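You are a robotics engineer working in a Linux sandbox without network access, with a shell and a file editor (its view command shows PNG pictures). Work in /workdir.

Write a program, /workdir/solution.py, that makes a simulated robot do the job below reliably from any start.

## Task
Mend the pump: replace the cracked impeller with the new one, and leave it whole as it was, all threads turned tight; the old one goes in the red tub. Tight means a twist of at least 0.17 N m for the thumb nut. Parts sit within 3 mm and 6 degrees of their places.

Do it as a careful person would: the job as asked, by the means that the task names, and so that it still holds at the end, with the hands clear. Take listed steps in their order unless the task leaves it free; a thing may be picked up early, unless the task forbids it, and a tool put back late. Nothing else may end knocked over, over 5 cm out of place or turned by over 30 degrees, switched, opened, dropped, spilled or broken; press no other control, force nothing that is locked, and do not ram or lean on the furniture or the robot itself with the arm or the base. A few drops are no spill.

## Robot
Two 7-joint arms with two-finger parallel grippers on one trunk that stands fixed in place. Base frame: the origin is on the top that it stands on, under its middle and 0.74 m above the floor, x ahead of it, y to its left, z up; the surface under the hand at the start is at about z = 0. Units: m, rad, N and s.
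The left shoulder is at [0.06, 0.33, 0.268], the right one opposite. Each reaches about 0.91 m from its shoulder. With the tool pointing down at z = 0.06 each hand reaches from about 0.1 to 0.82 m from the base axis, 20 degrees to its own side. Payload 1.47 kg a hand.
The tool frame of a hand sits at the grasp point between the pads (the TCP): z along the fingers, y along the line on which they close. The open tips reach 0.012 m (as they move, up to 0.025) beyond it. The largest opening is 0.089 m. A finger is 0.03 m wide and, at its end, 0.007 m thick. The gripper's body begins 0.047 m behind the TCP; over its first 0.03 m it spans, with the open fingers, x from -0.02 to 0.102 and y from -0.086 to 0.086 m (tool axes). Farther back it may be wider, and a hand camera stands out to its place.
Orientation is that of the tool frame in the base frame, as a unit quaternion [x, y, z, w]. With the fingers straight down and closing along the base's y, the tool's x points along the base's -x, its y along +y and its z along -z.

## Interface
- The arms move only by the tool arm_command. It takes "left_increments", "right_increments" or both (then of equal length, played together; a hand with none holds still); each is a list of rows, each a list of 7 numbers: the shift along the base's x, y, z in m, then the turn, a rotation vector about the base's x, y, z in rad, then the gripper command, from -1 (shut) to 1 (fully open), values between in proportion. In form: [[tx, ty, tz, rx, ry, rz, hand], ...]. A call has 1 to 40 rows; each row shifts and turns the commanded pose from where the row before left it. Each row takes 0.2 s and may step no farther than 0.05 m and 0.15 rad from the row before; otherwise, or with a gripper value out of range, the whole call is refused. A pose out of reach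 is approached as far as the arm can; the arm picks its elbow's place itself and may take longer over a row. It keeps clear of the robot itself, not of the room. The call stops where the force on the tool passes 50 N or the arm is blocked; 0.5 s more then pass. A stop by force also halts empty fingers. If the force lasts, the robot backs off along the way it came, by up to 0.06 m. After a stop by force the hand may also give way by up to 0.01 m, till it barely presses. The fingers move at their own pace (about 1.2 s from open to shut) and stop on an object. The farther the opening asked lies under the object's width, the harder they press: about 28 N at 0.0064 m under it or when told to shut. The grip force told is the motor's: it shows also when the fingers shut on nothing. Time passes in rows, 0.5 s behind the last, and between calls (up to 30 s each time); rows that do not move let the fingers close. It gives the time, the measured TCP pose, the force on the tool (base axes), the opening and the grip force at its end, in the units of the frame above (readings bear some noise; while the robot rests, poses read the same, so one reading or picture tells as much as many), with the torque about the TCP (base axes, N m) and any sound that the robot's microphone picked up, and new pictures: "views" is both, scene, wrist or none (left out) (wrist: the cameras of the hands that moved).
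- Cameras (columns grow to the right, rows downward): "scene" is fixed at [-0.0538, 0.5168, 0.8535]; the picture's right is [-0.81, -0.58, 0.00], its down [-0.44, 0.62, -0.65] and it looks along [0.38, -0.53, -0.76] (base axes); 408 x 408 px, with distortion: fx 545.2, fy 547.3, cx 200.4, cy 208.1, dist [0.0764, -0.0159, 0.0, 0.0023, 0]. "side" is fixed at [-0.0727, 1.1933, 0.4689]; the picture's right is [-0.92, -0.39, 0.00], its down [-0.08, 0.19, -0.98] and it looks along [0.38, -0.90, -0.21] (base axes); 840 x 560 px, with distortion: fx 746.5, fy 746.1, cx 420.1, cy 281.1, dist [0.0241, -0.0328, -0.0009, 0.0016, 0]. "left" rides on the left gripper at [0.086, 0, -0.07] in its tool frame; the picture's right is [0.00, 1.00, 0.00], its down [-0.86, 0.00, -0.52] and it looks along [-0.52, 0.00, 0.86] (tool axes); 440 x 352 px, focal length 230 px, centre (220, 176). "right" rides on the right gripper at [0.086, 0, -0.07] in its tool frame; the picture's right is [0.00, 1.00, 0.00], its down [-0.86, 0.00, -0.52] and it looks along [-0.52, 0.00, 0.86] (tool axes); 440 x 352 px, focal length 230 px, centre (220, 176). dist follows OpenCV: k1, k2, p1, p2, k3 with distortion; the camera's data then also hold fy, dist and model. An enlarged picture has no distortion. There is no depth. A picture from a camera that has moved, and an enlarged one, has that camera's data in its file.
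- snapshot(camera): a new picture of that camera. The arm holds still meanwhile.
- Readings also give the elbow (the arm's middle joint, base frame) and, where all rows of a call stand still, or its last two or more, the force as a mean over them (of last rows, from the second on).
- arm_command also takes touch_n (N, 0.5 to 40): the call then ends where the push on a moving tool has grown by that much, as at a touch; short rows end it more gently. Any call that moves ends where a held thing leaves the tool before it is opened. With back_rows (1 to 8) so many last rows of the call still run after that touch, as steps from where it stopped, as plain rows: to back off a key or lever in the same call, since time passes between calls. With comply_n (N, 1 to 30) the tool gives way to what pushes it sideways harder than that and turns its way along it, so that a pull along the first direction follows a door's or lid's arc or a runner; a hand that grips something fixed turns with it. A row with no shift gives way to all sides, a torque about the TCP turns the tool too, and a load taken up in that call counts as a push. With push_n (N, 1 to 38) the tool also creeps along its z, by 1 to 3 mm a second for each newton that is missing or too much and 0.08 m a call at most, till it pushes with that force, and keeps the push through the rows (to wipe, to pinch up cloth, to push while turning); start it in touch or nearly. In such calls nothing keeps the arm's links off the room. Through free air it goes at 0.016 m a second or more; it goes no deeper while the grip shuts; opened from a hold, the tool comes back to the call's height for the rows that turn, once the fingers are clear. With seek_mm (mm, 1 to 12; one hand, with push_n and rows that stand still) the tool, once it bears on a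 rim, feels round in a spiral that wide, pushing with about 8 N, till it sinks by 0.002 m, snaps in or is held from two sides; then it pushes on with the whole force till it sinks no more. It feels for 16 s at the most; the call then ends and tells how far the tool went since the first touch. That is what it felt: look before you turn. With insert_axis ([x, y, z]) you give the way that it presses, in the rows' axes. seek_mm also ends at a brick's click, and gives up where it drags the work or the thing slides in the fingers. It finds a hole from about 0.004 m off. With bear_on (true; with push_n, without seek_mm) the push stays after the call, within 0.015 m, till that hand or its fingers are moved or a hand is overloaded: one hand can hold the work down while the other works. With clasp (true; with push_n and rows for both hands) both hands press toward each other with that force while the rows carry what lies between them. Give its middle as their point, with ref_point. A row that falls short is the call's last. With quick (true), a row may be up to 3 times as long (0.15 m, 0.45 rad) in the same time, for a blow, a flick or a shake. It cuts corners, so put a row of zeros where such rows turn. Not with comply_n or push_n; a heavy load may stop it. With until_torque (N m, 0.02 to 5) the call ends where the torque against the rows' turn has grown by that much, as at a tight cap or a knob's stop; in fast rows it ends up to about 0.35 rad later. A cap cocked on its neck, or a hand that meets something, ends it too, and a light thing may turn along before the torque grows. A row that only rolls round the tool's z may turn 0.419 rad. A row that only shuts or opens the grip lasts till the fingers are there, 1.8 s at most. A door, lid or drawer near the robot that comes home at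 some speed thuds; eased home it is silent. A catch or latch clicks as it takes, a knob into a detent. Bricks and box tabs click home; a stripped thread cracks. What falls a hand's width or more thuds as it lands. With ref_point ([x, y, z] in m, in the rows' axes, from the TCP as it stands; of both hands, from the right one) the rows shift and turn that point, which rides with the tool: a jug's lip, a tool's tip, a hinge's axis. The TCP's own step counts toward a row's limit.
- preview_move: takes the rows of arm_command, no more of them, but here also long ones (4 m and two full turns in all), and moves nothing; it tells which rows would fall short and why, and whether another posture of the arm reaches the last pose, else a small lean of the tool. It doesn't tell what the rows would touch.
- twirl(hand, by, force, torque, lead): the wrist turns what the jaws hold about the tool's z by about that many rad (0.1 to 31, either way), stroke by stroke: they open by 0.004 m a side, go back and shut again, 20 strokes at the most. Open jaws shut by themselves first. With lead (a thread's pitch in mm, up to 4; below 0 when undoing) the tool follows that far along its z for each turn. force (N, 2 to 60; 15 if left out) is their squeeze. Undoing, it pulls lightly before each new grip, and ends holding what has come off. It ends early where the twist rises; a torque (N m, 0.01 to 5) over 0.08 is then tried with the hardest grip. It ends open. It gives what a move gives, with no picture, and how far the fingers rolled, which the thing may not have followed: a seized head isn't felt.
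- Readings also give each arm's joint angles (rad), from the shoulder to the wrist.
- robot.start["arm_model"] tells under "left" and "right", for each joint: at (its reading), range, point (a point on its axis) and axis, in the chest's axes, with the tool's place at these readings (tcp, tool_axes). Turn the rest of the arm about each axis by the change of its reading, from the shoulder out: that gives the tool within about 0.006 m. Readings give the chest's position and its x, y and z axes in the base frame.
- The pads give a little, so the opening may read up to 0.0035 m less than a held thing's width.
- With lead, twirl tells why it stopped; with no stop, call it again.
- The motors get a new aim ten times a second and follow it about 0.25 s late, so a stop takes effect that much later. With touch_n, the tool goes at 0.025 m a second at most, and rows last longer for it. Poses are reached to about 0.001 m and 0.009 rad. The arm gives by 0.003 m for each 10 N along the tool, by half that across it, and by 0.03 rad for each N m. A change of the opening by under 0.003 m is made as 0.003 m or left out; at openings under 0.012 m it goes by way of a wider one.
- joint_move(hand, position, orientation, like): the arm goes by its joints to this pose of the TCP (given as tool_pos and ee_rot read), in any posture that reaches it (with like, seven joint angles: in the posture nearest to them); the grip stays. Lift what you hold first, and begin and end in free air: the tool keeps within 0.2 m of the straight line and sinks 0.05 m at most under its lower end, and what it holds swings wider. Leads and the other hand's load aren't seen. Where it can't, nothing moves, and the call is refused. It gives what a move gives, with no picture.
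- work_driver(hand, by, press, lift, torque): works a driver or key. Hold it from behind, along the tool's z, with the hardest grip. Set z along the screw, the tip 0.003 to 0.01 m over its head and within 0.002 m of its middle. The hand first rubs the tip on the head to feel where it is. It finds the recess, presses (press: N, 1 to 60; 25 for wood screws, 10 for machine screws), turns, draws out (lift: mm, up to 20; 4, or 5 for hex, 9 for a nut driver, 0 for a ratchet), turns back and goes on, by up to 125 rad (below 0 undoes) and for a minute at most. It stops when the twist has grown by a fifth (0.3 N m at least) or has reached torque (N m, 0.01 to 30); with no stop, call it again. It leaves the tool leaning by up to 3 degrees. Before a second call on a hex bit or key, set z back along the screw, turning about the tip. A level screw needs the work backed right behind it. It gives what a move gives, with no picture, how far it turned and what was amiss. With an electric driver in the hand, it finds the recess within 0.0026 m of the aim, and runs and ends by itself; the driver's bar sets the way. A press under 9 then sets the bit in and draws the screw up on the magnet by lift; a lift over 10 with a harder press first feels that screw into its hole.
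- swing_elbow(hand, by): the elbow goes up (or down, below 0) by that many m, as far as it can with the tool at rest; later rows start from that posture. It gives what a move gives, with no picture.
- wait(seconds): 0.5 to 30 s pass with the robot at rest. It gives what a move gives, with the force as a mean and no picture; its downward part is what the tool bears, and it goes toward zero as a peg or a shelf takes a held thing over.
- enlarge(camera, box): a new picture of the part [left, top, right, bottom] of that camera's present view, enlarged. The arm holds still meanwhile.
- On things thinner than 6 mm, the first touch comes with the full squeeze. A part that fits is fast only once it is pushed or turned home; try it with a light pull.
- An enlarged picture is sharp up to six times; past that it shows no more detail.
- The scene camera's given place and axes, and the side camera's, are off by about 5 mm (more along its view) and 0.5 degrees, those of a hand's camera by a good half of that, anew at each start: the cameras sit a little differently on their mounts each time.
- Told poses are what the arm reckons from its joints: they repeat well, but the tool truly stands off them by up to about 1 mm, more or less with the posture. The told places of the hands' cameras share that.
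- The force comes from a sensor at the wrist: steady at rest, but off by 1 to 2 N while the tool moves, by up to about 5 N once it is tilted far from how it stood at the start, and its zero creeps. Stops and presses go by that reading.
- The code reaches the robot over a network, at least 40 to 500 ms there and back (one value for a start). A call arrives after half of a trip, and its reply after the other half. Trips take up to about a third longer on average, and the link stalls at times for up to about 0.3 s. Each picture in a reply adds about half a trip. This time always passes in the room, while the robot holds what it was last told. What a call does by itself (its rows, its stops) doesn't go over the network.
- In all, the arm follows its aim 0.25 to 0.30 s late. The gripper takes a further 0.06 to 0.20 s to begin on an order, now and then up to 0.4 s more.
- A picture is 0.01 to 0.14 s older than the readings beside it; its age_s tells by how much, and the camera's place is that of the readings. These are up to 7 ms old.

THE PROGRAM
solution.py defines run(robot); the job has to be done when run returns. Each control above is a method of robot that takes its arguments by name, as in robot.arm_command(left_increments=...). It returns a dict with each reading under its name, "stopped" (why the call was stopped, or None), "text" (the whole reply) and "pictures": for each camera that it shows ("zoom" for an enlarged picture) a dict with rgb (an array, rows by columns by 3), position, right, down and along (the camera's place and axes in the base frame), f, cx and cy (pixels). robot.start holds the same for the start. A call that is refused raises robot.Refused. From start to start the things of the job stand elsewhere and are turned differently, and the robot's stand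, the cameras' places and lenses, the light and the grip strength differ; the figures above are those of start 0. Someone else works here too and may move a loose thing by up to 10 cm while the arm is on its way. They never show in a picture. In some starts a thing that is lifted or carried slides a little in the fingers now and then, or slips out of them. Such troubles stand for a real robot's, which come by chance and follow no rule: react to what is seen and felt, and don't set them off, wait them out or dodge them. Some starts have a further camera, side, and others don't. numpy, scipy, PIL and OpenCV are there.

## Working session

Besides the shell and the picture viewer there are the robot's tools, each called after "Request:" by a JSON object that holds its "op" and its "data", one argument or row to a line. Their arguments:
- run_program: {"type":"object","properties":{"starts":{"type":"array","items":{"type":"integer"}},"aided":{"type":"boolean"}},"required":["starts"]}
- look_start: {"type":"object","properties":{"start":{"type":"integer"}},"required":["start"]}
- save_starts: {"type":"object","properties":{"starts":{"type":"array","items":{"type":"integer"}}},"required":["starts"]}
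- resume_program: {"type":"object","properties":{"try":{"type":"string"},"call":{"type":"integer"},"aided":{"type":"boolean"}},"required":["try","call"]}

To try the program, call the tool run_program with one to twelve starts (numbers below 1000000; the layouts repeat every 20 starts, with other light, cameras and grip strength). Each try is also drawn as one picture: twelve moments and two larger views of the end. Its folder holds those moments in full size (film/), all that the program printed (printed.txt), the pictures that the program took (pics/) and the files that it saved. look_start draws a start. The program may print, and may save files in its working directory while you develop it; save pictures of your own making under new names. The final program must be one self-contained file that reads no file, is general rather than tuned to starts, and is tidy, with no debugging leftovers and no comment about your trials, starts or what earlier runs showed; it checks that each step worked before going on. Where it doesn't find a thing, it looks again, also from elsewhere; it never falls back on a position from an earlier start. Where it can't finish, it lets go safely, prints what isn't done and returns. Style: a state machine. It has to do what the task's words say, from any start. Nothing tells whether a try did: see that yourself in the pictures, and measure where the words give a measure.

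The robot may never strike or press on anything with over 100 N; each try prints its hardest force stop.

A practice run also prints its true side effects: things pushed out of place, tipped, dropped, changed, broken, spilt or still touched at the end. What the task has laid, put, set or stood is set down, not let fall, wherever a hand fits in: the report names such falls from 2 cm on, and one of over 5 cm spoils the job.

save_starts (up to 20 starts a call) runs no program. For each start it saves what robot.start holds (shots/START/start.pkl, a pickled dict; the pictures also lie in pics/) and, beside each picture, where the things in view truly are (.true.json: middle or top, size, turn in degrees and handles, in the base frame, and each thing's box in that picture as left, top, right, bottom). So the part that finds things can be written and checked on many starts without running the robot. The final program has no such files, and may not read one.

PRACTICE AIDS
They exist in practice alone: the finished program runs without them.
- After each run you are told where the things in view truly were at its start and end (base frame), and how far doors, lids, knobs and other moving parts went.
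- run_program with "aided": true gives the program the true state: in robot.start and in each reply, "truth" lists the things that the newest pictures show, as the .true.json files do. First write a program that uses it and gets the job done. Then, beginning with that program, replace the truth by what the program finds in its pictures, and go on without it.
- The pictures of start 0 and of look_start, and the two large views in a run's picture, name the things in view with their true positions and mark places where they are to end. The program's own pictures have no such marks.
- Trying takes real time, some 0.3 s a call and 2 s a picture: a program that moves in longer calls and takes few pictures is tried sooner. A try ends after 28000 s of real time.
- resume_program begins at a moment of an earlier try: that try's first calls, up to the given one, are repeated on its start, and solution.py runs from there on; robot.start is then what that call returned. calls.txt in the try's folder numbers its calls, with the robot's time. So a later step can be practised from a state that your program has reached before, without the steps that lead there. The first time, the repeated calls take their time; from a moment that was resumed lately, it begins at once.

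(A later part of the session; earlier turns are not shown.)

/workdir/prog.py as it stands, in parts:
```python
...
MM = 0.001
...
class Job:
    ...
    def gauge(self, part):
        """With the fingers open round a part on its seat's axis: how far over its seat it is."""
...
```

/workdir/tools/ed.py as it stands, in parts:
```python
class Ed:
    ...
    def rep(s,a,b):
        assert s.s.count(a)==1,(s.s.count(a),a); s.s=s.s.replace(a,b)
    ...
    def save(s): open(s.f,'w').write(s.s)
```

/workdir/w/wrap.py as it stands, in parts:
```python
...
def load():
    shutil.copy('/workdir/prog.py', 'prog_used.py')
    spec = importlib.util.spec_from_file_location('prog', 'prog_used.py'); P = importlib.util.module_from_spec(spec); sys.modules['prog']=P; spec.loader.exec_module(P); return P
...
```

```bash
cd /workdir && sed -n 850,1270p prog.py
```

```text
            self.check_seated(part)
            arm.move_to_height(TRAVEL_HEIGHT)
        return State.CHOOSE

    def run_down(self):
        """Turn a nut down until it all but touches the cover: any further, alone, it would tip the cover."""
        arm, nut = self.arm, self.part
        if np.linalg.norm(arm.tcp - nut.place) > 0.02:
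            self.go_round(nut)
        least, most = self.roll_range(arm.tcp, NUT.opening)
        first = np.clip(nut.seat_yaw, least + 0.8, most)
        turned, snug = 0.0, False
        while turned < 12 * TURN:
            arm.move(yaw=first, opening=NUT.opening)
            arm.settle(nut.place + NUT.tcp_above * UP, tolerance=0.6 * MM)
            rise = self.gauge(nut)
            if rise < NUT_PLAY + 0.05 * MM or (snug and rise < 1 * MM):
                nut.run_down = True
                arm.move_to_height(arm.aim[2] + HOVER, step=0.015)
                return State.CHOOSE
            if snug:
                break
            arm.move_to_height(arm.aim[2] - 1 * MM, opening=0.0)
            self.check_grip(nut)
            last = max(least, first - TURN * (rise - NUT_PLAY) / PITCH)
            snug = arm.move(yaw=last, roll=0.15 if rise < 1.5 * PITCH else 0.41, until_torque=0.1)
            turned += first - arm.aim[3]
            nut.place = nut.place - PITCH * (first - arm.aim[3]) / TURN * UP
        raise Trouble(f'the {nut.name} does not run down its thread')

    def tighten(self):
        """Go round the nuts with a rising twist, so that the cover is drawn down evenly."""
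        for torque in TORQUE_ROUNDS:
            for _ in range(8):
                twists = [self.twist(nut, torque) for nut in self.nuts]
                if min(twists) >= min(torque, LEAST_TORQUE):
                    break
            else:
                raise Trouble(f'a nut bears only {min(twists):.2f} N m')
        for nut, twist in zip(self.nuts, twists):
            nut.tight = True
            print(f'The {nut.name} is tight: {twist:.2f} N m.')
        return State.CHOOSE

    def final_check(self):
        """See that the nuts and the cover sit as they did, look into the tub and stand clear."""
        for part in self.nuts + [self.cover]:
            self.go_round(part)
            self.check_seated(part)
        self.check_tub()
        self.stand_clear()
        return State.DONE

    def recover(self):
        """After a trouble: see what the hand holds, and get it into free air."""
        arm, part = self.arm, self.arm.load
        if part and arm.reading('opening') < part.kind.width - 6 * MM:
            part.where, part.place = Where.ASTRAY, at_height(arm.tcp, part.kind.height)
            arm.load = None
        elif not part and arm.opening == 0.0:
            arm.move(opening=min(float(arm.reading('opening')) + 0.01, FULL_OPENING))
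        arm.move_to_height(max(arm.aim[2], TRAVEL_HEIGHT), step=0.02)
        return State.CHOOSE

    def give_up(self, reason):
        """Set down what is held, stand clear and tell what is left undone."""
        steps = [self.recover, self.stand_clear]
        if self.arm.load:
            self.part = self.arm.load
            steps[1:1] = [self.set_aside, self.recover]
        for step in steps:
            try:
                step()
            except (Trouble, Hopeless, self.robot.Refused) as trouble:
                print(f'While letting go: {trouble}')
        print(f'Not finished: {reason}.')
        for part in self.parts:
            if part.where is not (Where.IN_TUB if part is self.old else Where.SEATED):
                print(f'Not done: the {part.name} is {part.where.value}.')
            elif part.kind is NUT and self.measured and not part.tight:
                print(f'Not done: the {part.name} is not known to be tight.')

    # ---- planning

    def next_to_fit(self):
        if self.old.where is not Where.IN_TUB:
            return None
        order = [self.new, self.plate, self.cover] + self.nuts
        return next((part for part in order if part.where is not Where.SEATED), None)

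    def posts(self, but=None, pump=True):
        loose = [part for part in self.parts
                 if part is not but and part.where is Where.ASIDE and part.place is not None]
        return self.bench.posts(loose, pump)

    def best_yaw(self, tcp, opening, wish, but=None, pump=True):
        """A yaw for the hand at this place: with room round it, and else near the wished one."""
        posts = self.posts(but, pump)
        least, most = self.arm.yaw_range(tcp, margin=0.35)
        yaws = wish + np.arange(-48, 49) * TURN / 16
        yaws = yaws[(least < yaws) & (yaws < most)]
        room = np.array([hand_gap(posts, tcp, yaw, opening) for yaw in yaws])
        return yaws[(np.minimum(room, 0.02) - 0.002 * np.abs(wrap(yaws - wish))).argmax()]

    def seat_yaw(self, part):
        """A yaw for working at a part's seat."""
        tcp = part.seat + part.kind.tcp_above * UP
        if part.kind is NUT:
            return self.roll_range(tcp, NUT.opening)[1] - 0.1
        return self.best_yaw(tcp, part.kind.opening, self.bench.pump[2], pump=False)

    def fitting_yaw(self, part):
        """The yaw that brings the held part to the pump turned as its seat asks."""
        tcp, kind = part.seat + part.kind.tcp_above * UP, part.kind
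        if kind is NUT:
            return part.seat_yaw
        if kind is PLATE:
            return self.best_yaw(tcp, kind.opening, self.arm.yaw + part.seat_turn - part.turn, pump=False)
        posts = self.posts(pump=False)
        least, most = self.arm.yaw_range(tcp, margin=0.15)
        exact = self.arm.yaw + part.seat_turn - part.turn
        yaws = [yaw for yaw in exact + np.arange(-8, 9) * kind.period if least < yaw < most]
        wish = exact if part is self.cover else part.seat_yaw
        return max(yaws, key=lambda yaw: min(hand_gap(posts, tcp, yaw, kind.opening), 0.01)
                   - 0.001 * abs(wrap(yaw - wish)))

    def roll_range(self, tcp, opening):
        """The ends of the widest range of yaws through which the hand can roll here."""
        posts = self.posts(pump=False)
        yaws = np.linspace(*self.arm.yaw_range(tcp), 60)
        runs = itertools.groupby(yaws, lambda yaw: hand_gap(posts, tcp, yaw, opening) > 0.015)
        widest = max((list(run) for free, run in runs if free), key=len, default=[0.0])
        if widest[-1] - widest[0] < 0.8:
            raise Hopeless('there is no room to turn the hand')
        return widest[0], widest[-1]

    def free_spot(self, part):
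        """A bare spot near the pump for a part, and the hand's yaw there."""
        cells, posts = self.bench.cells, self.posts()
        room = self.bench.room(posts) - part.kind.radius
        reach = apart(cells, self.arm.shoulder)
        way = apart(cells, self.bench.pump)
        fits = (room > 0.025) & (0.26 < reach) & (reach < 0.62) & (way > 0.16) & (cells[..., 0] > 0.13)
        cost = way - 4 * np.minimum(room, 0.055)
        for spot in cells[fits][cost[fits].argsort()][::7]:
            tcp = at_height(spot, part.kind.height + part.kind.tcp_above)
            yaw = self.best_yaw(tcp, part.kind.opening, self.arm.yaw)
            if hand_gap(posts, tcp, yaw, part.kind.opening) > 0.018:
                return spot, yaw
        raise Hopeless(f'there is no room on the table for the {part.name}')

    # ---- moving

    def travel(self, tcp, yaw, opening=None):
        """Go up, across and down to a pose, turning the hand where there is room for that."""
        arm, posts = self.arm, self.posts()
        first, last = arm.aim[:4], np.r_[tcp, yaw]
        routes = [[last], [np.r_[first[:3], yaw], last], [np.r_[tcp, first[3]], last],
                  [np.r_[OPEN_SPACE, first[3]], np.r_[OPEN_SPACE, yaw], last]]
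        lowest = max(TRAVEL_HEIGHT, min(first[2], tcp[2]))

        def room(plan):
            z, route = plan
            poses = np.vstack([np.linspace(a, b, 12) for a, b in itertools.pairwise([first] + route)])
            return min(0.015, *(hand_gap(posts, at_height(pose, z), pose[3], 0.06) for pose in poses[1:-1]))

        z, route = max(itertools.product(lowest + np.array([0.0, 0.05, 0.12]), routes), key=room)
        if arm.aim[2] < z:
            arm.move_to_height(z)
        for pose in route:
            arm.move(at_height(pose, max(z, tcp[2])), pose[3], opening=opening)
        arm.move(tcp)

    def stand_clear(self):
        spot = np.array([0.30, -0.15, 0.36])
        self.travel(spot, self.best_yaw(spot, FULL_OPENING, 0.0))

    def reach_round(self, part, yaw=None, search=12 * MM):
        """Bring the open fingers down round an upright part, measuring it on the way."""
        arm, kind = self.arm, part.kind
        grip_height = kind.tcp_above * UP
        if yaw is not None:
            self.travel(part.place + grip_height + HOVER * UP, yaw, kind.opening)
            if not self.measure(part, search):
                raise Trouble(f'the {part.name} is not seen where it should be')
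        arm.settle(part.place + grip_height + HOVER * UP, tolerance=0.6 * MM)
        if arm.feel_down(part.place[2] + kind.tcp_above, step=5 * MM):
            raise Trouble(f'a finger met something at the {part.name}')
        if not self.measure(part, 3 * MM, turn=False):
            raise Trouble(f'the {part.name} is not between the fingers')
        arm.settle(part.place + grip_height)

    def go_round(self, part):
        """Bring the open fingers round a part in the pump, turned as when its seat was measured."""
        arm, kind = self.arm, part.kind
        tcp = part.place + kind.tcp_above * UP
        if apart(arm.tcp, tcp) > 2 * MM:
            self.travel(tcp + 0.03 * UP, part.seat_yaw, kind.opening)
        if arm.feel_down(tcp[2], step=5 * MM):
            raise Trouble(f'a finger met something at the {part.name}')

    def reach_round_seated(self, part):
        """Reach round a part in the pump, and keep what is measured there as its seat."""
        whole = np.array_equal(part.place, part.seat)
        self.reach_round(part, self.seat_yaw(part), search=4 * MM)
        if whole:
            part.seat, part.seat_turn, part.seat_yaw = part.place, part.turn, self.arm.yaw

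    def grasp(self, part):
        self.arm.move(opening=0.0, rest=1)
        self.check_grip(part)
        if not self.measure(part, 3 * MM, turn=False):
            raise Trouble(f'the {part.name} does not sit right in the fingers')
        self.take_hold(part, self.arm.to_tool(part.place))

    def check_grip(self, part):
        if abs(self.arm.reading('opening') - part.kind.width) > 4 * MM:
            raise Trouble(f'the fingers did not close on the {part.name}')

    def take_hold(self, part, in_hand):
        self.arm.load, part.where, part.in_hand = part, Where.HELD, in_hand
        self.grip_turn = part.turn - self.arm.yaw

    def take_anew(self, part, reason):
        print(f'The {part.name} {reason}; taking it anew.')
        self.count_trouble()
        return State.SET_ASIDE

    def free_from_plate(self):
        """The inlet plate may cling to the cover: keep it just over its seat until it lets go."""
        arm = self.arm
        z = arm.aim[2]
        for _ in range(40):
            arm.move_to_height(z + 4.5 * MM, step=5 * MM)
            if self.plate_is_seated():
                arm.move_to_height(z + 14 * MM, step=5 * MM)
                if self.plate_is_seated():
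                    return
                arm.move_to_height(z + 4.5 * MM, step=5 * MM)
            arm.rest(20)
        raise Trouble('the inlet plate clings to the cover')

    def draw_off(self, part):
        """Draw the held part straight up off the pump."""
        kind = part.kind
        self.arm.move_to_height(kind.entry + kind.tcp_above + 6 * MM, step=4 * MM)
        self.arm.move_to_height(TRAVEL_HEIGHT)
        return State.CHOOSE

    def lower_onto(self, part, floor):
        """Lower the held part until it stands; False if it does so at another height than the floor's."""
        standing = floor + part.kind.height + part.kind.tcp_above
        self.arm.move_to_height(standing + 0.055)
        if not self.arm.feel_down(standing + 0.012, step=5 * MM):
            self.arm.feel_down(standing - 0.012, force=3)
        return self.arm.tcp[2] - standing < 0.014

    def let_go(self, part, where):
        arm = self.arm
        floor = TUB_FLOOR if where is Where.IN_TUB else 0.0
        part.place = at_height(arm.from_tool(part.in_hand), floor + part.kind.height)
        part.turn = arm.yaw + self.grip_turn
        arm.load, part.where = None, where
        arm.move_to_height(arm.aim[2] + HOVER, opening=part.kind.opening, step=0.015)

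    def weigh(self):
        """The upward force read with the hand at rest."""
        return self.arm.reading('force')[2]

    def twist(self, nut, torque):
        """Turn a nut on in small steps, by 1 rad at most, until it bears this torque; the torque reached."""
        arm = self.arm
        self.go_round(nut)
        arm.settle(nut.place + NUT.tcp_above * UP, tolerance=0.6 * MM)
        slack, last = arm.reading('wrist_torque')[2], arm.aim[3] - 1.0
        arm.move(opening=0.0, rest=1)
        self.check_grip(nut)
        twists, step = [0.0], 0.04
        while twists[-1] < torque and arm.aim[3] > last:
            if len(twists) > 5 and LEAST_TORQUE < twists[-1] < twists[-5] + 0.015:
                break
            arm.move(yaw=arm.aim[3] - step)
            twists.append(arm.reading('wrist_torque')[2] - slack)
            stiffness = max((twists[-1] - twists[-2]) / step, 0.8)
            step = np.clip((torque + 0.02 - twists[-1]) / stiffness, 0.025, 0.1)
        arm.move_to_height(arm.aim[2] + 0.03, opening=NUT.opening, step=0.015)
        return max(twists)

    # ---- looking

    def look_from(self, tcp, yaw):
        self.travel(tcp, self.best_yaw(tcp, FULL_OPENING, yaw), None if self.arm.load else FULL_OPENING)
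        return self.arm.snapshot()

    def views_round(self, point):
        """Pictures from over a point, and then from all round the table."""
        yield self.look_from(at_height(point, 0.25), self.best_yaw(at_height(point, 0.1), 0.05, self.arm.yaw))
        yield self.look_from(at_height(point, 0.33), self.arm.yaw + np.pi)
        for x, y, yaw in SURVEY_POSES:
            yield self.look_from(np.array([x, y, SURVEY_HEIGHT]), yaw)

    def in_sight(self, view, point, posts):
        return gaps(np.linspace(point, view.eye, 60)[:45], posts).min() > 0

    def note_tub(self, view):
        """Keep the tub's place if the picture shows all of it."""
        for middle, area, pixels in view.blobs(view.mask('red', self.table), TUB_RIM / 2)[:1]:
            rim = view.on_level(pixels, TUB_RIM * 0.65)[:, :2].astype(np.float32)
            (x, y), sides, degrees = cv2.minAreaRect(rim)
            whole = pixels.min() > 1 and np.all(pixels.max(axis=0) < np.array(view.rgb.shape[1::-1]) - 2)
            if whole and np.abs(np.sort(sides) - np.sort(TUB_SIZE) - 0.004).max() < 0.016:
                turn = np.radians(degrees + (90 if sides[0] < sides[1] else 0))
                self.bench.tub = np.array([x, y, 0.0]), turn
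                return True
        return False

    def find_tub(self):
        """Look for the tub until it is seen from close above, and return that picture."""
        for _ in range(3):
            view = next((view for view in self.views_round(self.bench.tub[0]) if self.note_tub(view)), None)
            if view is None:
                break
            if apart(self.arm.tcp, self.bench.tub[0]) < 0.04:
                return view
        raise Hopeless('the tub was not found')

    def check_tub(self):
        view = self.find_tub()
        brown = view.blobs(view.mask('brown', self.table), TUB_FLOOR + 0.01)
        if not any(area > 5e-4 and self.bench.in_tub(middle, 0.015) for middle, area, _ in brown):
            self.old.where = Where.ASTRAY
            raise Trouble('the cracked impeller is not seen in the tub')

    def candidates(self, view, part):
        """Places where the picture shows something like this loose part, the likeliest first."""
        kind, posts = part.kind, self.posts(but=part)
        footprint = np.pi * kind.profile[:, 0].max() ** 2
        places = [(at_height(middle, kind.height), area)
                  for middle, area, _ in view.blobs(view.mask(part.colour, self.table), 0.4 * kind.height)
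                  if 0.25 < area / footprint < 3 and self.in_sight(view, middle, posts)
                  and 0.03 < middle[0] < 0.68 and abs(middle[1]) < 0.6 and apart(middle, view.eye) < 0.45]
        if part.place is None:
            return [place for place, area in sorted(places, key=lambda found: abs(found[1] - footprint))]
        return sorted((place for place, _ in places), key=lambda place: apart(place, part.place))

    def search(self, part):
        """Find a loose part, and end with the hand over it, turned for the grasp."""
        kind = part.kind
        for view in self.views_round(part.place):
            self.note_tub(view)
            for place in self.candidates(view, part)[:2]:
                tcp = place + kind.tcp_above * UP
                wish = self.arm.yaw if kind is NUT else part.seat_yaw + part.turn - part.seat_turn
                self.travel(tcp + HOVER * UP, self.best_yaw(tcp, kind.opening, wish, but=part), kind.opening)
                known, part.place = part.place, place
                if self.measure(part, 12 * MM):
                    return
                part.place = known
        raise Hopeless(f'the {part.name} was not found')

    def measure(self, part, search, turn=True):
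        """Measure an upright part from close by; False if it is not at its place."""
        kind = part.kind
        with_marks = turn and kind.marks is not None
        view = self.arm.close_up(part.place - (0.015 * UP if with_marks else 0),
                                 search + (kind.radius if with_marks else kind.width / 2 + 6 * MM))
        place, score = view.fit_top(kind, part.place, search)
        if score < GOOD_FIT:
            return False
        part.place = place
        if with_marks:
            part.turn = view.fit_marks(kind, place, part.turn)[1]
        return True

    def measure_in_hand(self, part):
        """Measure how far the held part has slid down the fingers; False if it is not held well."""
        arm, kind = self.arm, part.kind
        view = arm.close_up(arm.from_tool(part.in_hand), kind.width / 2 + 0.012)
        top = view.fit_on_axis(kind, arm.from_tool(part.in_hand), 8 * MM)
        if top is None:
            return False
        part.in_hand[2] = arm.to_tool(top)[2]
        return -3 * MM < part.in_hand[2] - kind.tcp_above < 7 * MM

    def measure_turn(self, part):
        arm, kind = self.arm, part.kind
        view = arm.close_up(arm.from_tool(part.in_hand) - 0.03 * UP, 0.055)
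        return view.fit_marks(kind, arm.from_tool(part.in_hand), arm.yaw + self.grip_turn)[1]

    def plate_is_seated(self):
        """With the cover raised a little: does the plate's pale rim show on the dark casing?"""
        facing = self.arm.yaw + np.pi
        arcs = np.array([circle(self.plate.seat - 18 * MM * UP, radius, facing - 0.7, facing + 0.7)[0]
                         for radius in np.array([32.6, 33.0, 33.4, 33.8, 34.2, 34.6, 36.5]) * MM])
        view = self.arm.close_up(arcs.mean(axis=(0, 1)), 0.025)
        red, _, blue = view.sample(view.rgb, arcs).transpose(2, 0, 1)
        pale = (red[:-1] > 1.7 * np.median(red[-1]) + 8) & (red[:-1] > 0.8 * blue[:-1])
        return pale.any(axis=0).mean() > 0.25

    def gauge(self, part):
        """With the fingers open round a part on its seat's axis: how far over its seat it is."""
        view = self.arm.close_up(part.place, part.kind.width / 2 + 9 * MM)
        top = view.fit_on_axis(part.kind, at_height(part.seat, part.place[2]), 4 * MM)
        if top is None:
            part.where = Where.ASTRAY
            raise Trouble(f'the {part.name} is not in its place')
        part.place = at_height(part.seat, top[2])
        return top[2] - part.seat[2]

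    def check_seated(self, part):
        if abs(self.gauge(part)) > 1.5 * MM:
            part.where = Where.ASTRAY
            raise Trouble(f'the {part.name} does not sit down in its place')
        part.place = part.seat


def run(robot):
    Job(robot).run()
```

```bash
cd /workdir && cat w/wrap.py; cat w/sol_wrap.py; cat tools/ed.py tools/vw.py tools/seg.py; ls runs | tail -20; nproc; df -h . | tail -1
```

```text
"""Development harness: runs prog.py with a log of every call, state and fit."""
import sys, importlib.util, shutil, traceback, pickle, time
import numpy as np
np.set_printoptions(linewidth=200, suppress=True, precision=4)
CAP = 1100
def load():
    shutil.copy('/workdir/prog.py', 'prog_used.py')
    spec = importlib.util.spec_from_file_location('prog', 'prog_used.py'); P = importlib.util.module_from_spec(spec); sys.modules['prog']=P; spec.loader.exec_module(P); return P
class Spy:
    def __init__(s, robot, log): s._r = robot; s._log = log; s.start = robot.start; s.Refused = robot.Refused; s.n = 0; s.truth = []; s.clock = 0
    def __getattr__(s, name):
        def call(**kw):
            if s.n >= CAP: raise RuntimeError('call cap')
            r = getattr(s._r, name)(**kw); s.n += 1
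            if 'truth' in r and r.get('pictures'):
                s.truth = [t for t in r['truth'] if 'centre' in t]
            if name == 'wait' and kw['seconds'] < 1: pass
            elif 'right_tool_pos' in r:
                s.clock = r['clock']; h = 'left' if 'left_increments' in kw or kw.get('hand') == 'left' else 'right'
                rows = kw.get(h + '_increments', [])
                known = ('clock', 'left_', 'right_', 'chest', 'left joints allow', 'right joints allow')
                extra = ' | '.join(l for l in r['text'].split('\n') if not l.startswith(known))
                extra = extra.replace("the commanded pose now lies on the row's line, as far along as the tool got", '').replace('the force on the tool changed by as much as was asked', 'touch')
                d = np.sum(rows, 0)[:6] if rows else np.zeros(6)
                from scipy.spatial.transform import Rotation as R
                y = R.from_quat(r[h + '_ee_rot']).apply([0, 1, 0])
                s._log(f"  #{s.n} {h[0]} t={r['clock']:.0f} n={len(rows)} d={np.round(d[:3]*1e3,1).tolist()},{d[5]:.2f} p={r[h+'_tool_pos']} yaw={np.arctan2(-y[0],y[1]):.3f} F={r[h+'_force']} Tz={r[h+'_wrist_torque'][2]} o={r[h+'_opening']} gf={r[h+'_gripper_force']} j3={r[h+'_joint angles'][2]} j7={r[h+'_joint angles'][6]} {extra}")
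            else:
                s._log(f"  #{s.n} {name} {kw.get('box','')}")
                if s.truth: s._log('     T ' + '; '.join(f"{t['name']} {t['centre']} y{t['yaw']:.0f} t{t['tilt']}" for t in s.truth if t['name'] != 'leaflet'))
            return r
        return call
def pickler(P, spy):
    named = {n: getattr(P, n) for n in ('NUT', 'COVER', 'PLATE', 'IMPELLER')}; named['robot'] = spy
    class Pk(pickle.Pickler):
        def persistent_id(s, o): return next((n for n, v in named.items() if o is v), None)
    class Un(pickle.Unpickler):
        def persistent_load(s, n): return named[n]
    return Pk, Un
def run(robot, patch=None, resume=None):
    P = load(); f = open('log.txt', 'w', buffering=1)
    def log(*a): print(*a, file=f)
    spy = Spy(robot, log); said = []
    def say(*a):
        log('SAY', *a); t = ' '.join(map(str, a))
        if 'is tight' not in t and 'is mended' not in t: said.append(f'{spy.n}:{t[:90]}')
    P.print = say
    def trace(cls, name, show):
        fn = getattr(cls, name, None)
        if fn is None: return
        def w(self, *a, **k):
            r = fn(self, *a, **k); show(self, a, r); return r
        setattr(cls, name, w)
    kn = lambda k: next(n for n in ('NUT', 'COVER', 'PLATE', 'IMPELLER') if getattr(P, n) is k)
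    trace(P.View, 'fit_top', lambda s, a, r: log(f'     fit {kn(a[0])} {r[0]} d={np.round((r[0]-a[1])[:2]*1e3,1)} s={r[1]:.2f}'))
    trace(P.View, 'fit_marks', lambda s, a, r: log(f'     marks {kn(a[0])} d={np.round((r[0]-a[1])[:2]*1e3,1)} turn={r[1]:.3f} was={a[2]:.3f} s={r[2]:.2f}'))
    trace(P.Job, 'measure_in_hand', lambda s, a, r: log(f'     inhand {a[0].name} {np.round(a[0].in_hand*1e3,2)} {r}'))
    trace(P.Job, 'plate_is_seated', lambda s, a, r: log(f'     plate_is_seated {r}'))
    trace(P.Job, 'measure_pump', lambda s, a, r: log('     MOUNT', s.arm.mount.tolist(), s.bench.pump))
    for st in P.State:
        fn = getattr(P.Job, st.name.lower(), None)
        if fn and st.name != 'CHOOSE':
            def w(self, fn=fn, st=st):
                log(f'STATE {st.name} {self.part.name if self.part else ""} #{spy.n} t={spy.clock:.0f}'); return fn(self)
            setattr(P.Job, st.name.lower(), w)
    Pk, Un = pickler(P, spy); choose = P.Job.choose
    def ch(self):
        with open(f'job_{spy.n}.pkl', 'wb') as g: Pk(g).dump(self)
        return choose(self)
    P.Job.choose = ch
    trace(P.Job, 'gauge', lambda s, a, r: log(f'     gauge {a[0].name} {r*1e3:.2f}'))
    trace(P.Job, 'twist', lambda s, a, r: log(f'     twist {a[0].name} {a[1]} -> {r:.2f}'))
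    view = P.Arm.view
    def vw(self, picture):
        v = view(self, picture)
        if picture is not self.lens:
            with open(f'view_{spy.n}.pkl', 'wb') as g: pickle.dump(dict(rgb=picture['rgb'], f=picture['f'], cx=picture['cx'], cy=picture['cy'], eye=v.told_eye, axes=v.told_axes, mount=self.mount, truth=spy.truth, tcp=self.tcp, rot=self.rotation.as_quat()), g)
        return v
    P.Arm.view = vw
    if patch: patch(P, spy, log)
    try:
        if resume:
            job = Un(open(f'/workdir/runs/{resume[0]}/job_{resume[1]}.pkl', 'rb')).load(); spy.n = resume[1]; job.troubles = 0
            job.run(P.State.CHOOSE)
        else: P.run(spy)
    except Exception: log(traceback.format_exc()); said.append(traceback.format_exc()[-400:])
    seen = {}
    for t in said: seen.setdefault(t.split(':', 1)[-1], []).append(t.split(':')[0])
    print(' / '.join(f'{v[0]}{"x%d" % len(v) if len(v) > 1 else ""}:{k}' for k, v in seen.items() if 'Not done' not in k)[-500:])
import sys; sys.path.insert(0,'/workdir/w')
import wrap
def run(robot): wrap.run(robot)
class Ed:
    def __init__(s,f='/workdir/prog.py'): s.f=f; s.s=open(f).read()
    def rep(s,a,b):
        assert s.s.count(a)==1,(s.s.count(a),a); s.s=s.s.replace(a,b)
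    def between(s,a,b,new):
        assert s.s.count(a)==1,(s.s.count(a),a)
        i=s.s.index(a); j=s.s.index(b,i+1); s.s=s.s[:i]+new+s.s[j:]
    def method(s,name,new):
        import re
        m=re.search(r'    def %s\(self.*?(?=\n    def |\n    @|\n    # ----|\n\n\S)'%name,s.s,re.S); assert m,name
        s.s=s.s[:m.start()]+new.rstrip('\n')+('\n' if m.group(0).endswith('\n') else '')+s.s[m.end():]
    def save(s): open(s.f,'w').write(s.s)
import sys,glob,re,pickle; sys.path[:0]=['/workdir','/workdir/w']
import numpy as np, cv2, prog as P
def view(run,n):
    d=pickle.load(open(f'/workdir/runs/{run}/view_{n}.pkl','rb')); v=P.View(d,d['eye'],d['axes'],d['mount']); v.d=d; return v
def views(run): return sorted(int(re.search(r'view_(\d+)',f).group(1)) for f in glob.glob(f'/workdir/runs/{run}/view_*.pkl'))
def draw(im,v,pts,S,col=(0,255,0)):
    for u in (v.pixels(pts)+0.5)*S-0.5: cv2.circle(im,tuple(int(x*16) for x in u),14,col,-1,cv2.LINE_AA,4)
def sheet(ims,cols,out='/tmp/m.png'):
    while len(ims)%cols: ims.append(np.zeros_like(ims[0]))
    cv2.imwrite(out,np.vstack([np.hstack(ims[i:i+cols]) for i in range(0,len(ims),cols)])[...,::-1])
def block(run,n):
    log=open(f'/workdir/runs/{run}/log.txt').read()
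    return next(b for b in re.split(r'\n(?=  #)',log) if b.startswith(f'  #{n} '))
def fits(b): return [(getattr(P,k),np.array([float(x) for x in p.split()])) for k,p in re.findall(r'fit (\w+) \[(.*?)\]',b)]
if __name__=='__main__':
    W=int(sys.argv[2]); ims=[]; run=None
    for a in sys.argv[3:]:
        if 'start' in a: run=a; continue
        v=view(run,int(a)); S=W/v.rgb.shape[1]
        im=cv2.resize(v.rgb.astype(np.uint8),None,fx=S,fy=S,interpolation=cv2.INTER_CUBIC)
        for k,p in fits(block(run,int(a)))[:1]: draw(im,v,k.top_edges(v.eye-p)[0][::3]+p,S)
        cv2.putText(im,a,(4,16),0,0.5,(255,0,255)); ims.append(cv2.resize(im,(W,int(W*.8))))
    sheet(ims,int(sys.argv[1]))
"""seg.py run first last [truth names...] : compact log between call numbers"""
import sys,re
L=open(f'/workdir/runs/{sys.argv[1]}/log.txt').read().split('\n'); a,b=int(sys.argv[2]),int(sys.argv[3]); n=0
for l in L:
    m=re.match(r'  #(\d+)',l)
    if m: n=int(m.group(1))
    if not a<=n<=b: continue
    if l.startswith('     T '):
        t=[x for x in l[7:].split('; ') if any(k in x for k in sys.argv[4:])]
        if t: print('   T',*[re.sub(r'^\w+ ','',x).replace(', ',',') for x in t])
    elif 'enlarge' in l or 'snapshot' in l: print(l.strip().split(' [')[0],end=' ')
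    else:
        l=re.sub(r' (j3|j7|gf|t)=\S+','',l).replace(', ',',').replace(' r n=',' n').replace('stopped in row','row').replace(' (right hand)','').replace('the commanded pose is now the measured one','').replace('the torque grew by the amount asked','torque')
        print(re.sub(r'\s+',' ',l).replace('0.','.')[:190])
032_start11
033_start11
033_start3
034_start11
034_start3
034_start5
035_start11
035_start2
035_start3
035_start5
036_start0
036_start1
036_start10
036_start12
036_start13
036_start4
036_start6
036_start7
036_start8
036_start9
2
/dev/vda        252G  3.7G   78G   5% /
```

```bash
cd /workdir && cp prog.py w/prog_v3.py && python3 - <<'E'
import sys; sys.path.insert(0,'tools')
from ed import Ed
e=Ed()
e.rep("if abs(self.gauge(part)) > 1.5 * MM:","if abs(self.gauge(part)) > 2.5 * MM:")
e.save()
E
cp prog.py solution.py; grep -h MOUNT runs/036*/log.txt | sed 's/.*\] \[/[/' ; python3 - <<'E'
import pickle,json,glob
for s in range(20):
    t=json.load(open(glob.glob(f'/workdir/shots/{s}/pics/*scene.true.json')[0]))
    t=t if isinstance(t,list) else t.get('things',t)
    if s==0: print([ (x.get('name'),list(x.keys())) for x in t][:2])
    print(s,[(x['name'][:5],x.get('turn',x.get('yaw'))) for x in t if 'pump' in x['name'] or 'cover' in x['name']],end=' ')
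E
```

```text
[0.2742 0.1499 0.0003]
[ 0.2231  0.2006 -0.0011]
[0.2242 0.1003 0.0018]
[ 0.3232  0.0992 -0.0017]
[0.2233 0.2    0.0077]
[ 0.1741  0.0501 -0.0021]
[ 0.2745  0.0499 -0.0023]
[0.2739 0.1498 0.0014]
[0.2741 0.1502 0.0045]
[0.2742 0.1502 0.0024]
[('new impeller', ['name', 'centre', 'size', 'yaw', 'tilt', 'foot_top_z', 'box']), ('inlet plate', ['name', 'centre', 'size', 'yaw', 'tilt', 'foot_top_z', 'box'])]
0 [('pump ', -90.0)] 1 [('pump ', -90.0)] 2 [('pump ', -90.0)] 3 [('pump ', -90.0)] 4 [('pump ', -90.0)] 5 [('pump ', -90.0)] 6 [('pump ', -90.0)] 7 [('pump ', -90.0)] 8 [('pump ', -90.0)] 9 [('pump ', -90.0)] 10 [('pump ', -90.0)] 11 [('pump ', -90.0)] 12 [('pump ', -90.0)] 13 [('pump ', -90.0)] 14 [('pump ', -90.0)] 15 [('pump ', -90.0)] 16 [('pump ', -90.0)] 17 [('pump ', -90.0)] 18 [('pump ', -90.0)] 19 [('pump ', -90.0)] 
```

Request:
{"op": "run_program", "data": {
  "starts": [23]
}}

```text
start 23: the program ran to its end; ended at 754 s after 364 calls; force stops 0; side effects: hk inlet plate is still touched; picture: runs/037_start23/film.png
truly, at the start (base frame, m): new impeller middle [0.241, -0.086, 0.018], turned -134.0 degrees; inlet plate middle [0.274, 0.05, 0.097], turned -90.0 degrees; pump cover middle [0.287, 0.05, 0.116], turned -90.0 degrees; thumb nut middle [0.326, 0.05, 0.11], turned -90.0 degrees; thumb nut middle [0.248, 0.095, 0.11], turned -90.0 degrees; thumb nut middle [0.248, 0.005, 0.11], turned -90.0 degrees; cracked impeller middle [0.274, 0.05, 0.088], turned -90.0 degrees; red tub top [0.334, -0.331, 0.004], turned -92.0 degrees; leaflet middle [0.533, 0.062, 0.133], turned -75.0 degrees; red tub middle [0.334, -0.331, 0.018], turned -92.0 degrees
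truly, at the end (base frame, m): new impeller middle [0.274, 0.05, 0.088], turned 179.0 degrees; inlet plate middle [0.111, 0.217, 0.112], turned -63.0 degrees; pump cover middle [0.544, -0.291, 0.023], turned -45.0 degrees; thumb nut middle [0.29, 0.215, 0.009], turned 17.0 degrees; thumb nut middle [0.32, -0.109, 0.009], turned 86.0 degrees; thumb nut middle [0.14, 0.15, 0.009], turned 35.0 degrees; cracked impeller middle [0.337, -0.332, 0.022], turned -113.0 degrees; red tub top [0.334, -0.331, 0.004], turned -92.0 degrees; leaflet middle [0.533, 0.062, 0.133], turned -75.0 degrees
PICK_UP: the arm fell short of its aim
PICK_UP: the arm fell short of its aim
FIT: the arm fell short of its aim
RECOVER: the arm fell short of its aim
RECOVER: the arm fell short of its aim
RECOVER: the arm fell short of its aim
While letting go: the arm fell short of its aim
While letting go: the arm fell short of its aim
While letting go: the arm fell short of its aim
While letting go: the arm fell short of its aim
Not finished: too many steps went wrong.
Not done: the thumb nut 1 is on the table.
Not done: the thumb nut 2 is on the table.
Not done: the thumb nut 3 is on the table.
Not done: the cover is on the table.
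Not done: the inlet plate is in the hand.
```

View /workdir/runs/037_start23/film.png

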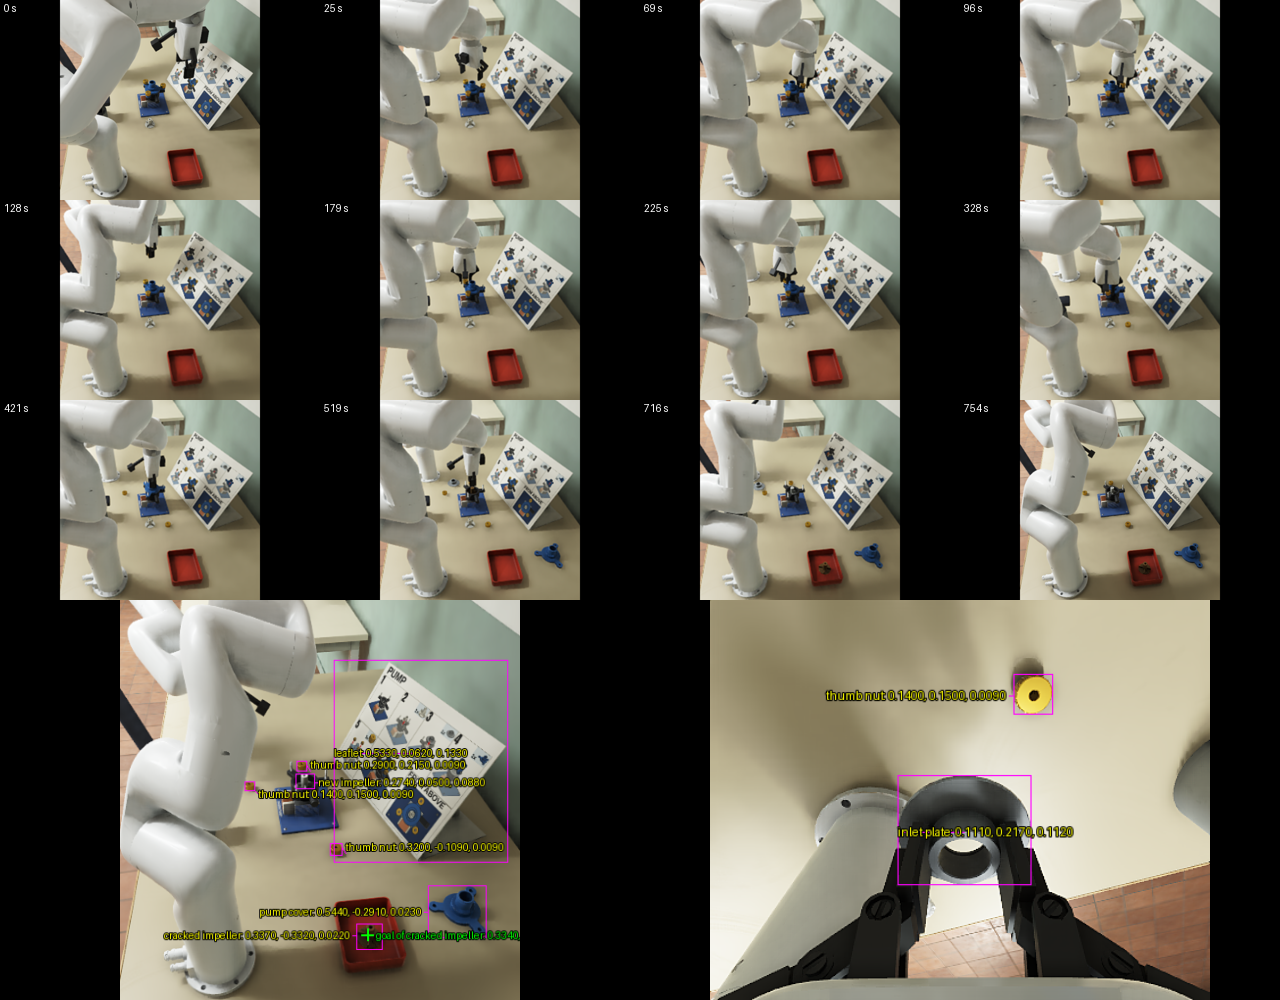

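```bash
cd /workdir/runs/037_start23 && ls . film | head -40; tail -32 calls.txt | cut -c1-260
```

```text
.:
calls.txt
film
film.png
pics
printed.txt
solution.py

film:
00_0s.png
01_25s.png
02_69s.png
03_96s.png
04_128s.png
05_179s.png
06_225s.png
07_328s.png
08_421s.png
09_519s.png
10_716s.png
11_754s.png
333 709.1 s arm_command
334 712.0 s arm_command
335 714.4 s arm_command
336 715.8 s wait
337 716.1 s snapshot
338 720.0 s arm_command
339 722.9 s arm_command
340 725.5 s arm_command
341 727.2 s arm_command
342 728.5 s wait
343 728.8 s enlarge
344 730.1 s arm_command
345 731.2 s arm_command
346 733.7 s arm_command
347 735.0 s wait
348 735.3 s enlarge
349 736.5 s arm_command
350 737.6 s arm_command
351 738.7 s arm_command
352 739.7 s arm_command
353 741.6 s arm_command
354 742.9 s wait
355 743.2 s enlarge
356 744.4 s arm_command
357 745.7 s arm_command
358 746.7 s arm_command
359 747.8 s arm_command
360 748.9 s arm_command
361 749.9 s arm_command
362 751.3 s arm_command
363 752.3 s arm_command
364 753.5 s arm_command
```

```bash
cd /workdir && cat > solution.py <<'E'
import numpy as np
def run(robot):
    s=robot.start
    print(s['text'][:900])
    r=robot.preview_move(right_increments=[[0,0,0.08,0,0,0,-1]]); print('P1',r.keys(), r['text'][:700], r.get('stopped'))
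    r=robot.preview_move(right_increments=[[0.1,-0.1,0.0,0,0,0,-1],[0,0,0.1,0,0,0,-1]]); print('P2', r['text'][:500])
    r=robot.preview_move(right_increments=[[0.1,-0.1,0.0,0,0,0,-1],[0,0,0.1,0,0,0,-1],[0.7,0,0,0,0,0,-1],[-0.7,0,0,0,0,0,-1]]); print('P3', r['text'][:900])
E
```

```text
(no output)
```

Request:
{"op": "resume_program", "data": {
  "try": "037_start23",
  "call": 359
}}

```text
start 23: the program ran to its end; ended at 749 s after 3 calls; force stops 0; side effects: hk inlet plate is still touched; picture: runs/038_start23/film.png
truly, at the start (base frame, m): new impeller middle [0.241, -0.086, 0.018], turned -134.0 degrees; inlet plate middle [0.274, 0.05, 0.097], turned -90.0 degrees; pump cover middle [0.287, 0.05, 0.116], turned -90.0 degrees; thumb nut middle [0.326, 0.05, 0.11], turned -90.0 degrees; thumb nut middle [0.248, 0.095, 0.11], turned -90.0 degrees; thumb nut middle [0.248, 0.005, 0.11], turned -90.0 degrees; cracked impeller middle [0.274, 0.05, 0.088], turned -90.0 degrees; red tub top [0.334, -0.331, 0.004], turned -92.0 degrees; leaflet middle [0.533, 0.062, 0.133], turned -75.0 degrees; red tub middle [0.334, -0.331, 0.018], turned -92.0 degrees
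truly, at the end (base frame, m): new impeller middle [0.274, 0.05, 0.088], turned 179.0 degrees; inlet plate middle [0.111, 0.217, 0.112], turned -63.0 degrees; pump cover middle [0.544, -0.291, 0.023], turned -45.0 degrees; thumb nut middle [0.29, 0.215, 0.009], turned 17.0 degrees; thumb nut middle [0.32, -0.109, 0.009], turned 86.0 degrees; thumb nut middle [0.14, 0.15, 0.009], turned 35.0 degrees; cracked impeller middle [0.337, -0.332, 0.022], turned -113.0 degrees; red tub top [0.334, -0.331, 0.004], turned -92.0 degrees; leaflet middle [0.533, 0.062, 0.133], turned -75.0 degrees
clock: 747.8
left_tool_pos: [0.3001, 0.4993, 0.4199]
left_ee_rot: [0.002, 1.0, 0.0, 0.002]
left_force: [-0.1, -0.3, 0.0]
left_wrist_torque: [0.06, -0.03, 0.0]
left_opening: 0.0887
left_gripper_force: 0.0
left_joint angles: [0.916, -1.03, -0.656, 1.929, -0.628, 2.04, -2.925]
left_elbow: [-0.0552, 0.532, 0.455]
right_tool_pos: [0.1102, 0.2171, 0.138]
right_ee_rot: [0.98, -0.199, 0.0, -0.001]
right_force: [-0.1, -0.3, -0.7]
right_wrist_torque: [0.06, 0.0, 0.0]
right_opening: 0.0336
right_gripper_force: 28.1
right_joint angles: [0.785, 0.48, 0.796, 1.834, -0.407, 0.995, 2.152]
right_elbow: [0.1519, -0.185, 0.5111]
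right hand out of reach, approached as far as the arm can: row 1 (row 1: the arm would meet the other arm; short by 0.017 m and 0.0 rad)
right joints allow a turn about the tool's z of: [0.524, -0.175]
chest position: [-0.0, -0.0001, 0.268]
chest axes: [[1.0, 0.0, 0.0], [0.0, 1.0, 
P1 dict_keys(['stopped', 'text', 'right hand would fall short', 'pictures']) right hand would fall short: row 1 (row 1: the arm would meet the other arm; short by 0.08 m and 0.0 rad; another posture of the arm reaches the last pose) None
P2 every row is in reach
P3 right hand would fall short: row 3, 4 (row 3: the arm is stretched; short by 0.327 m and 0.0 rad; another posture of the arm reaches the last pose)
```

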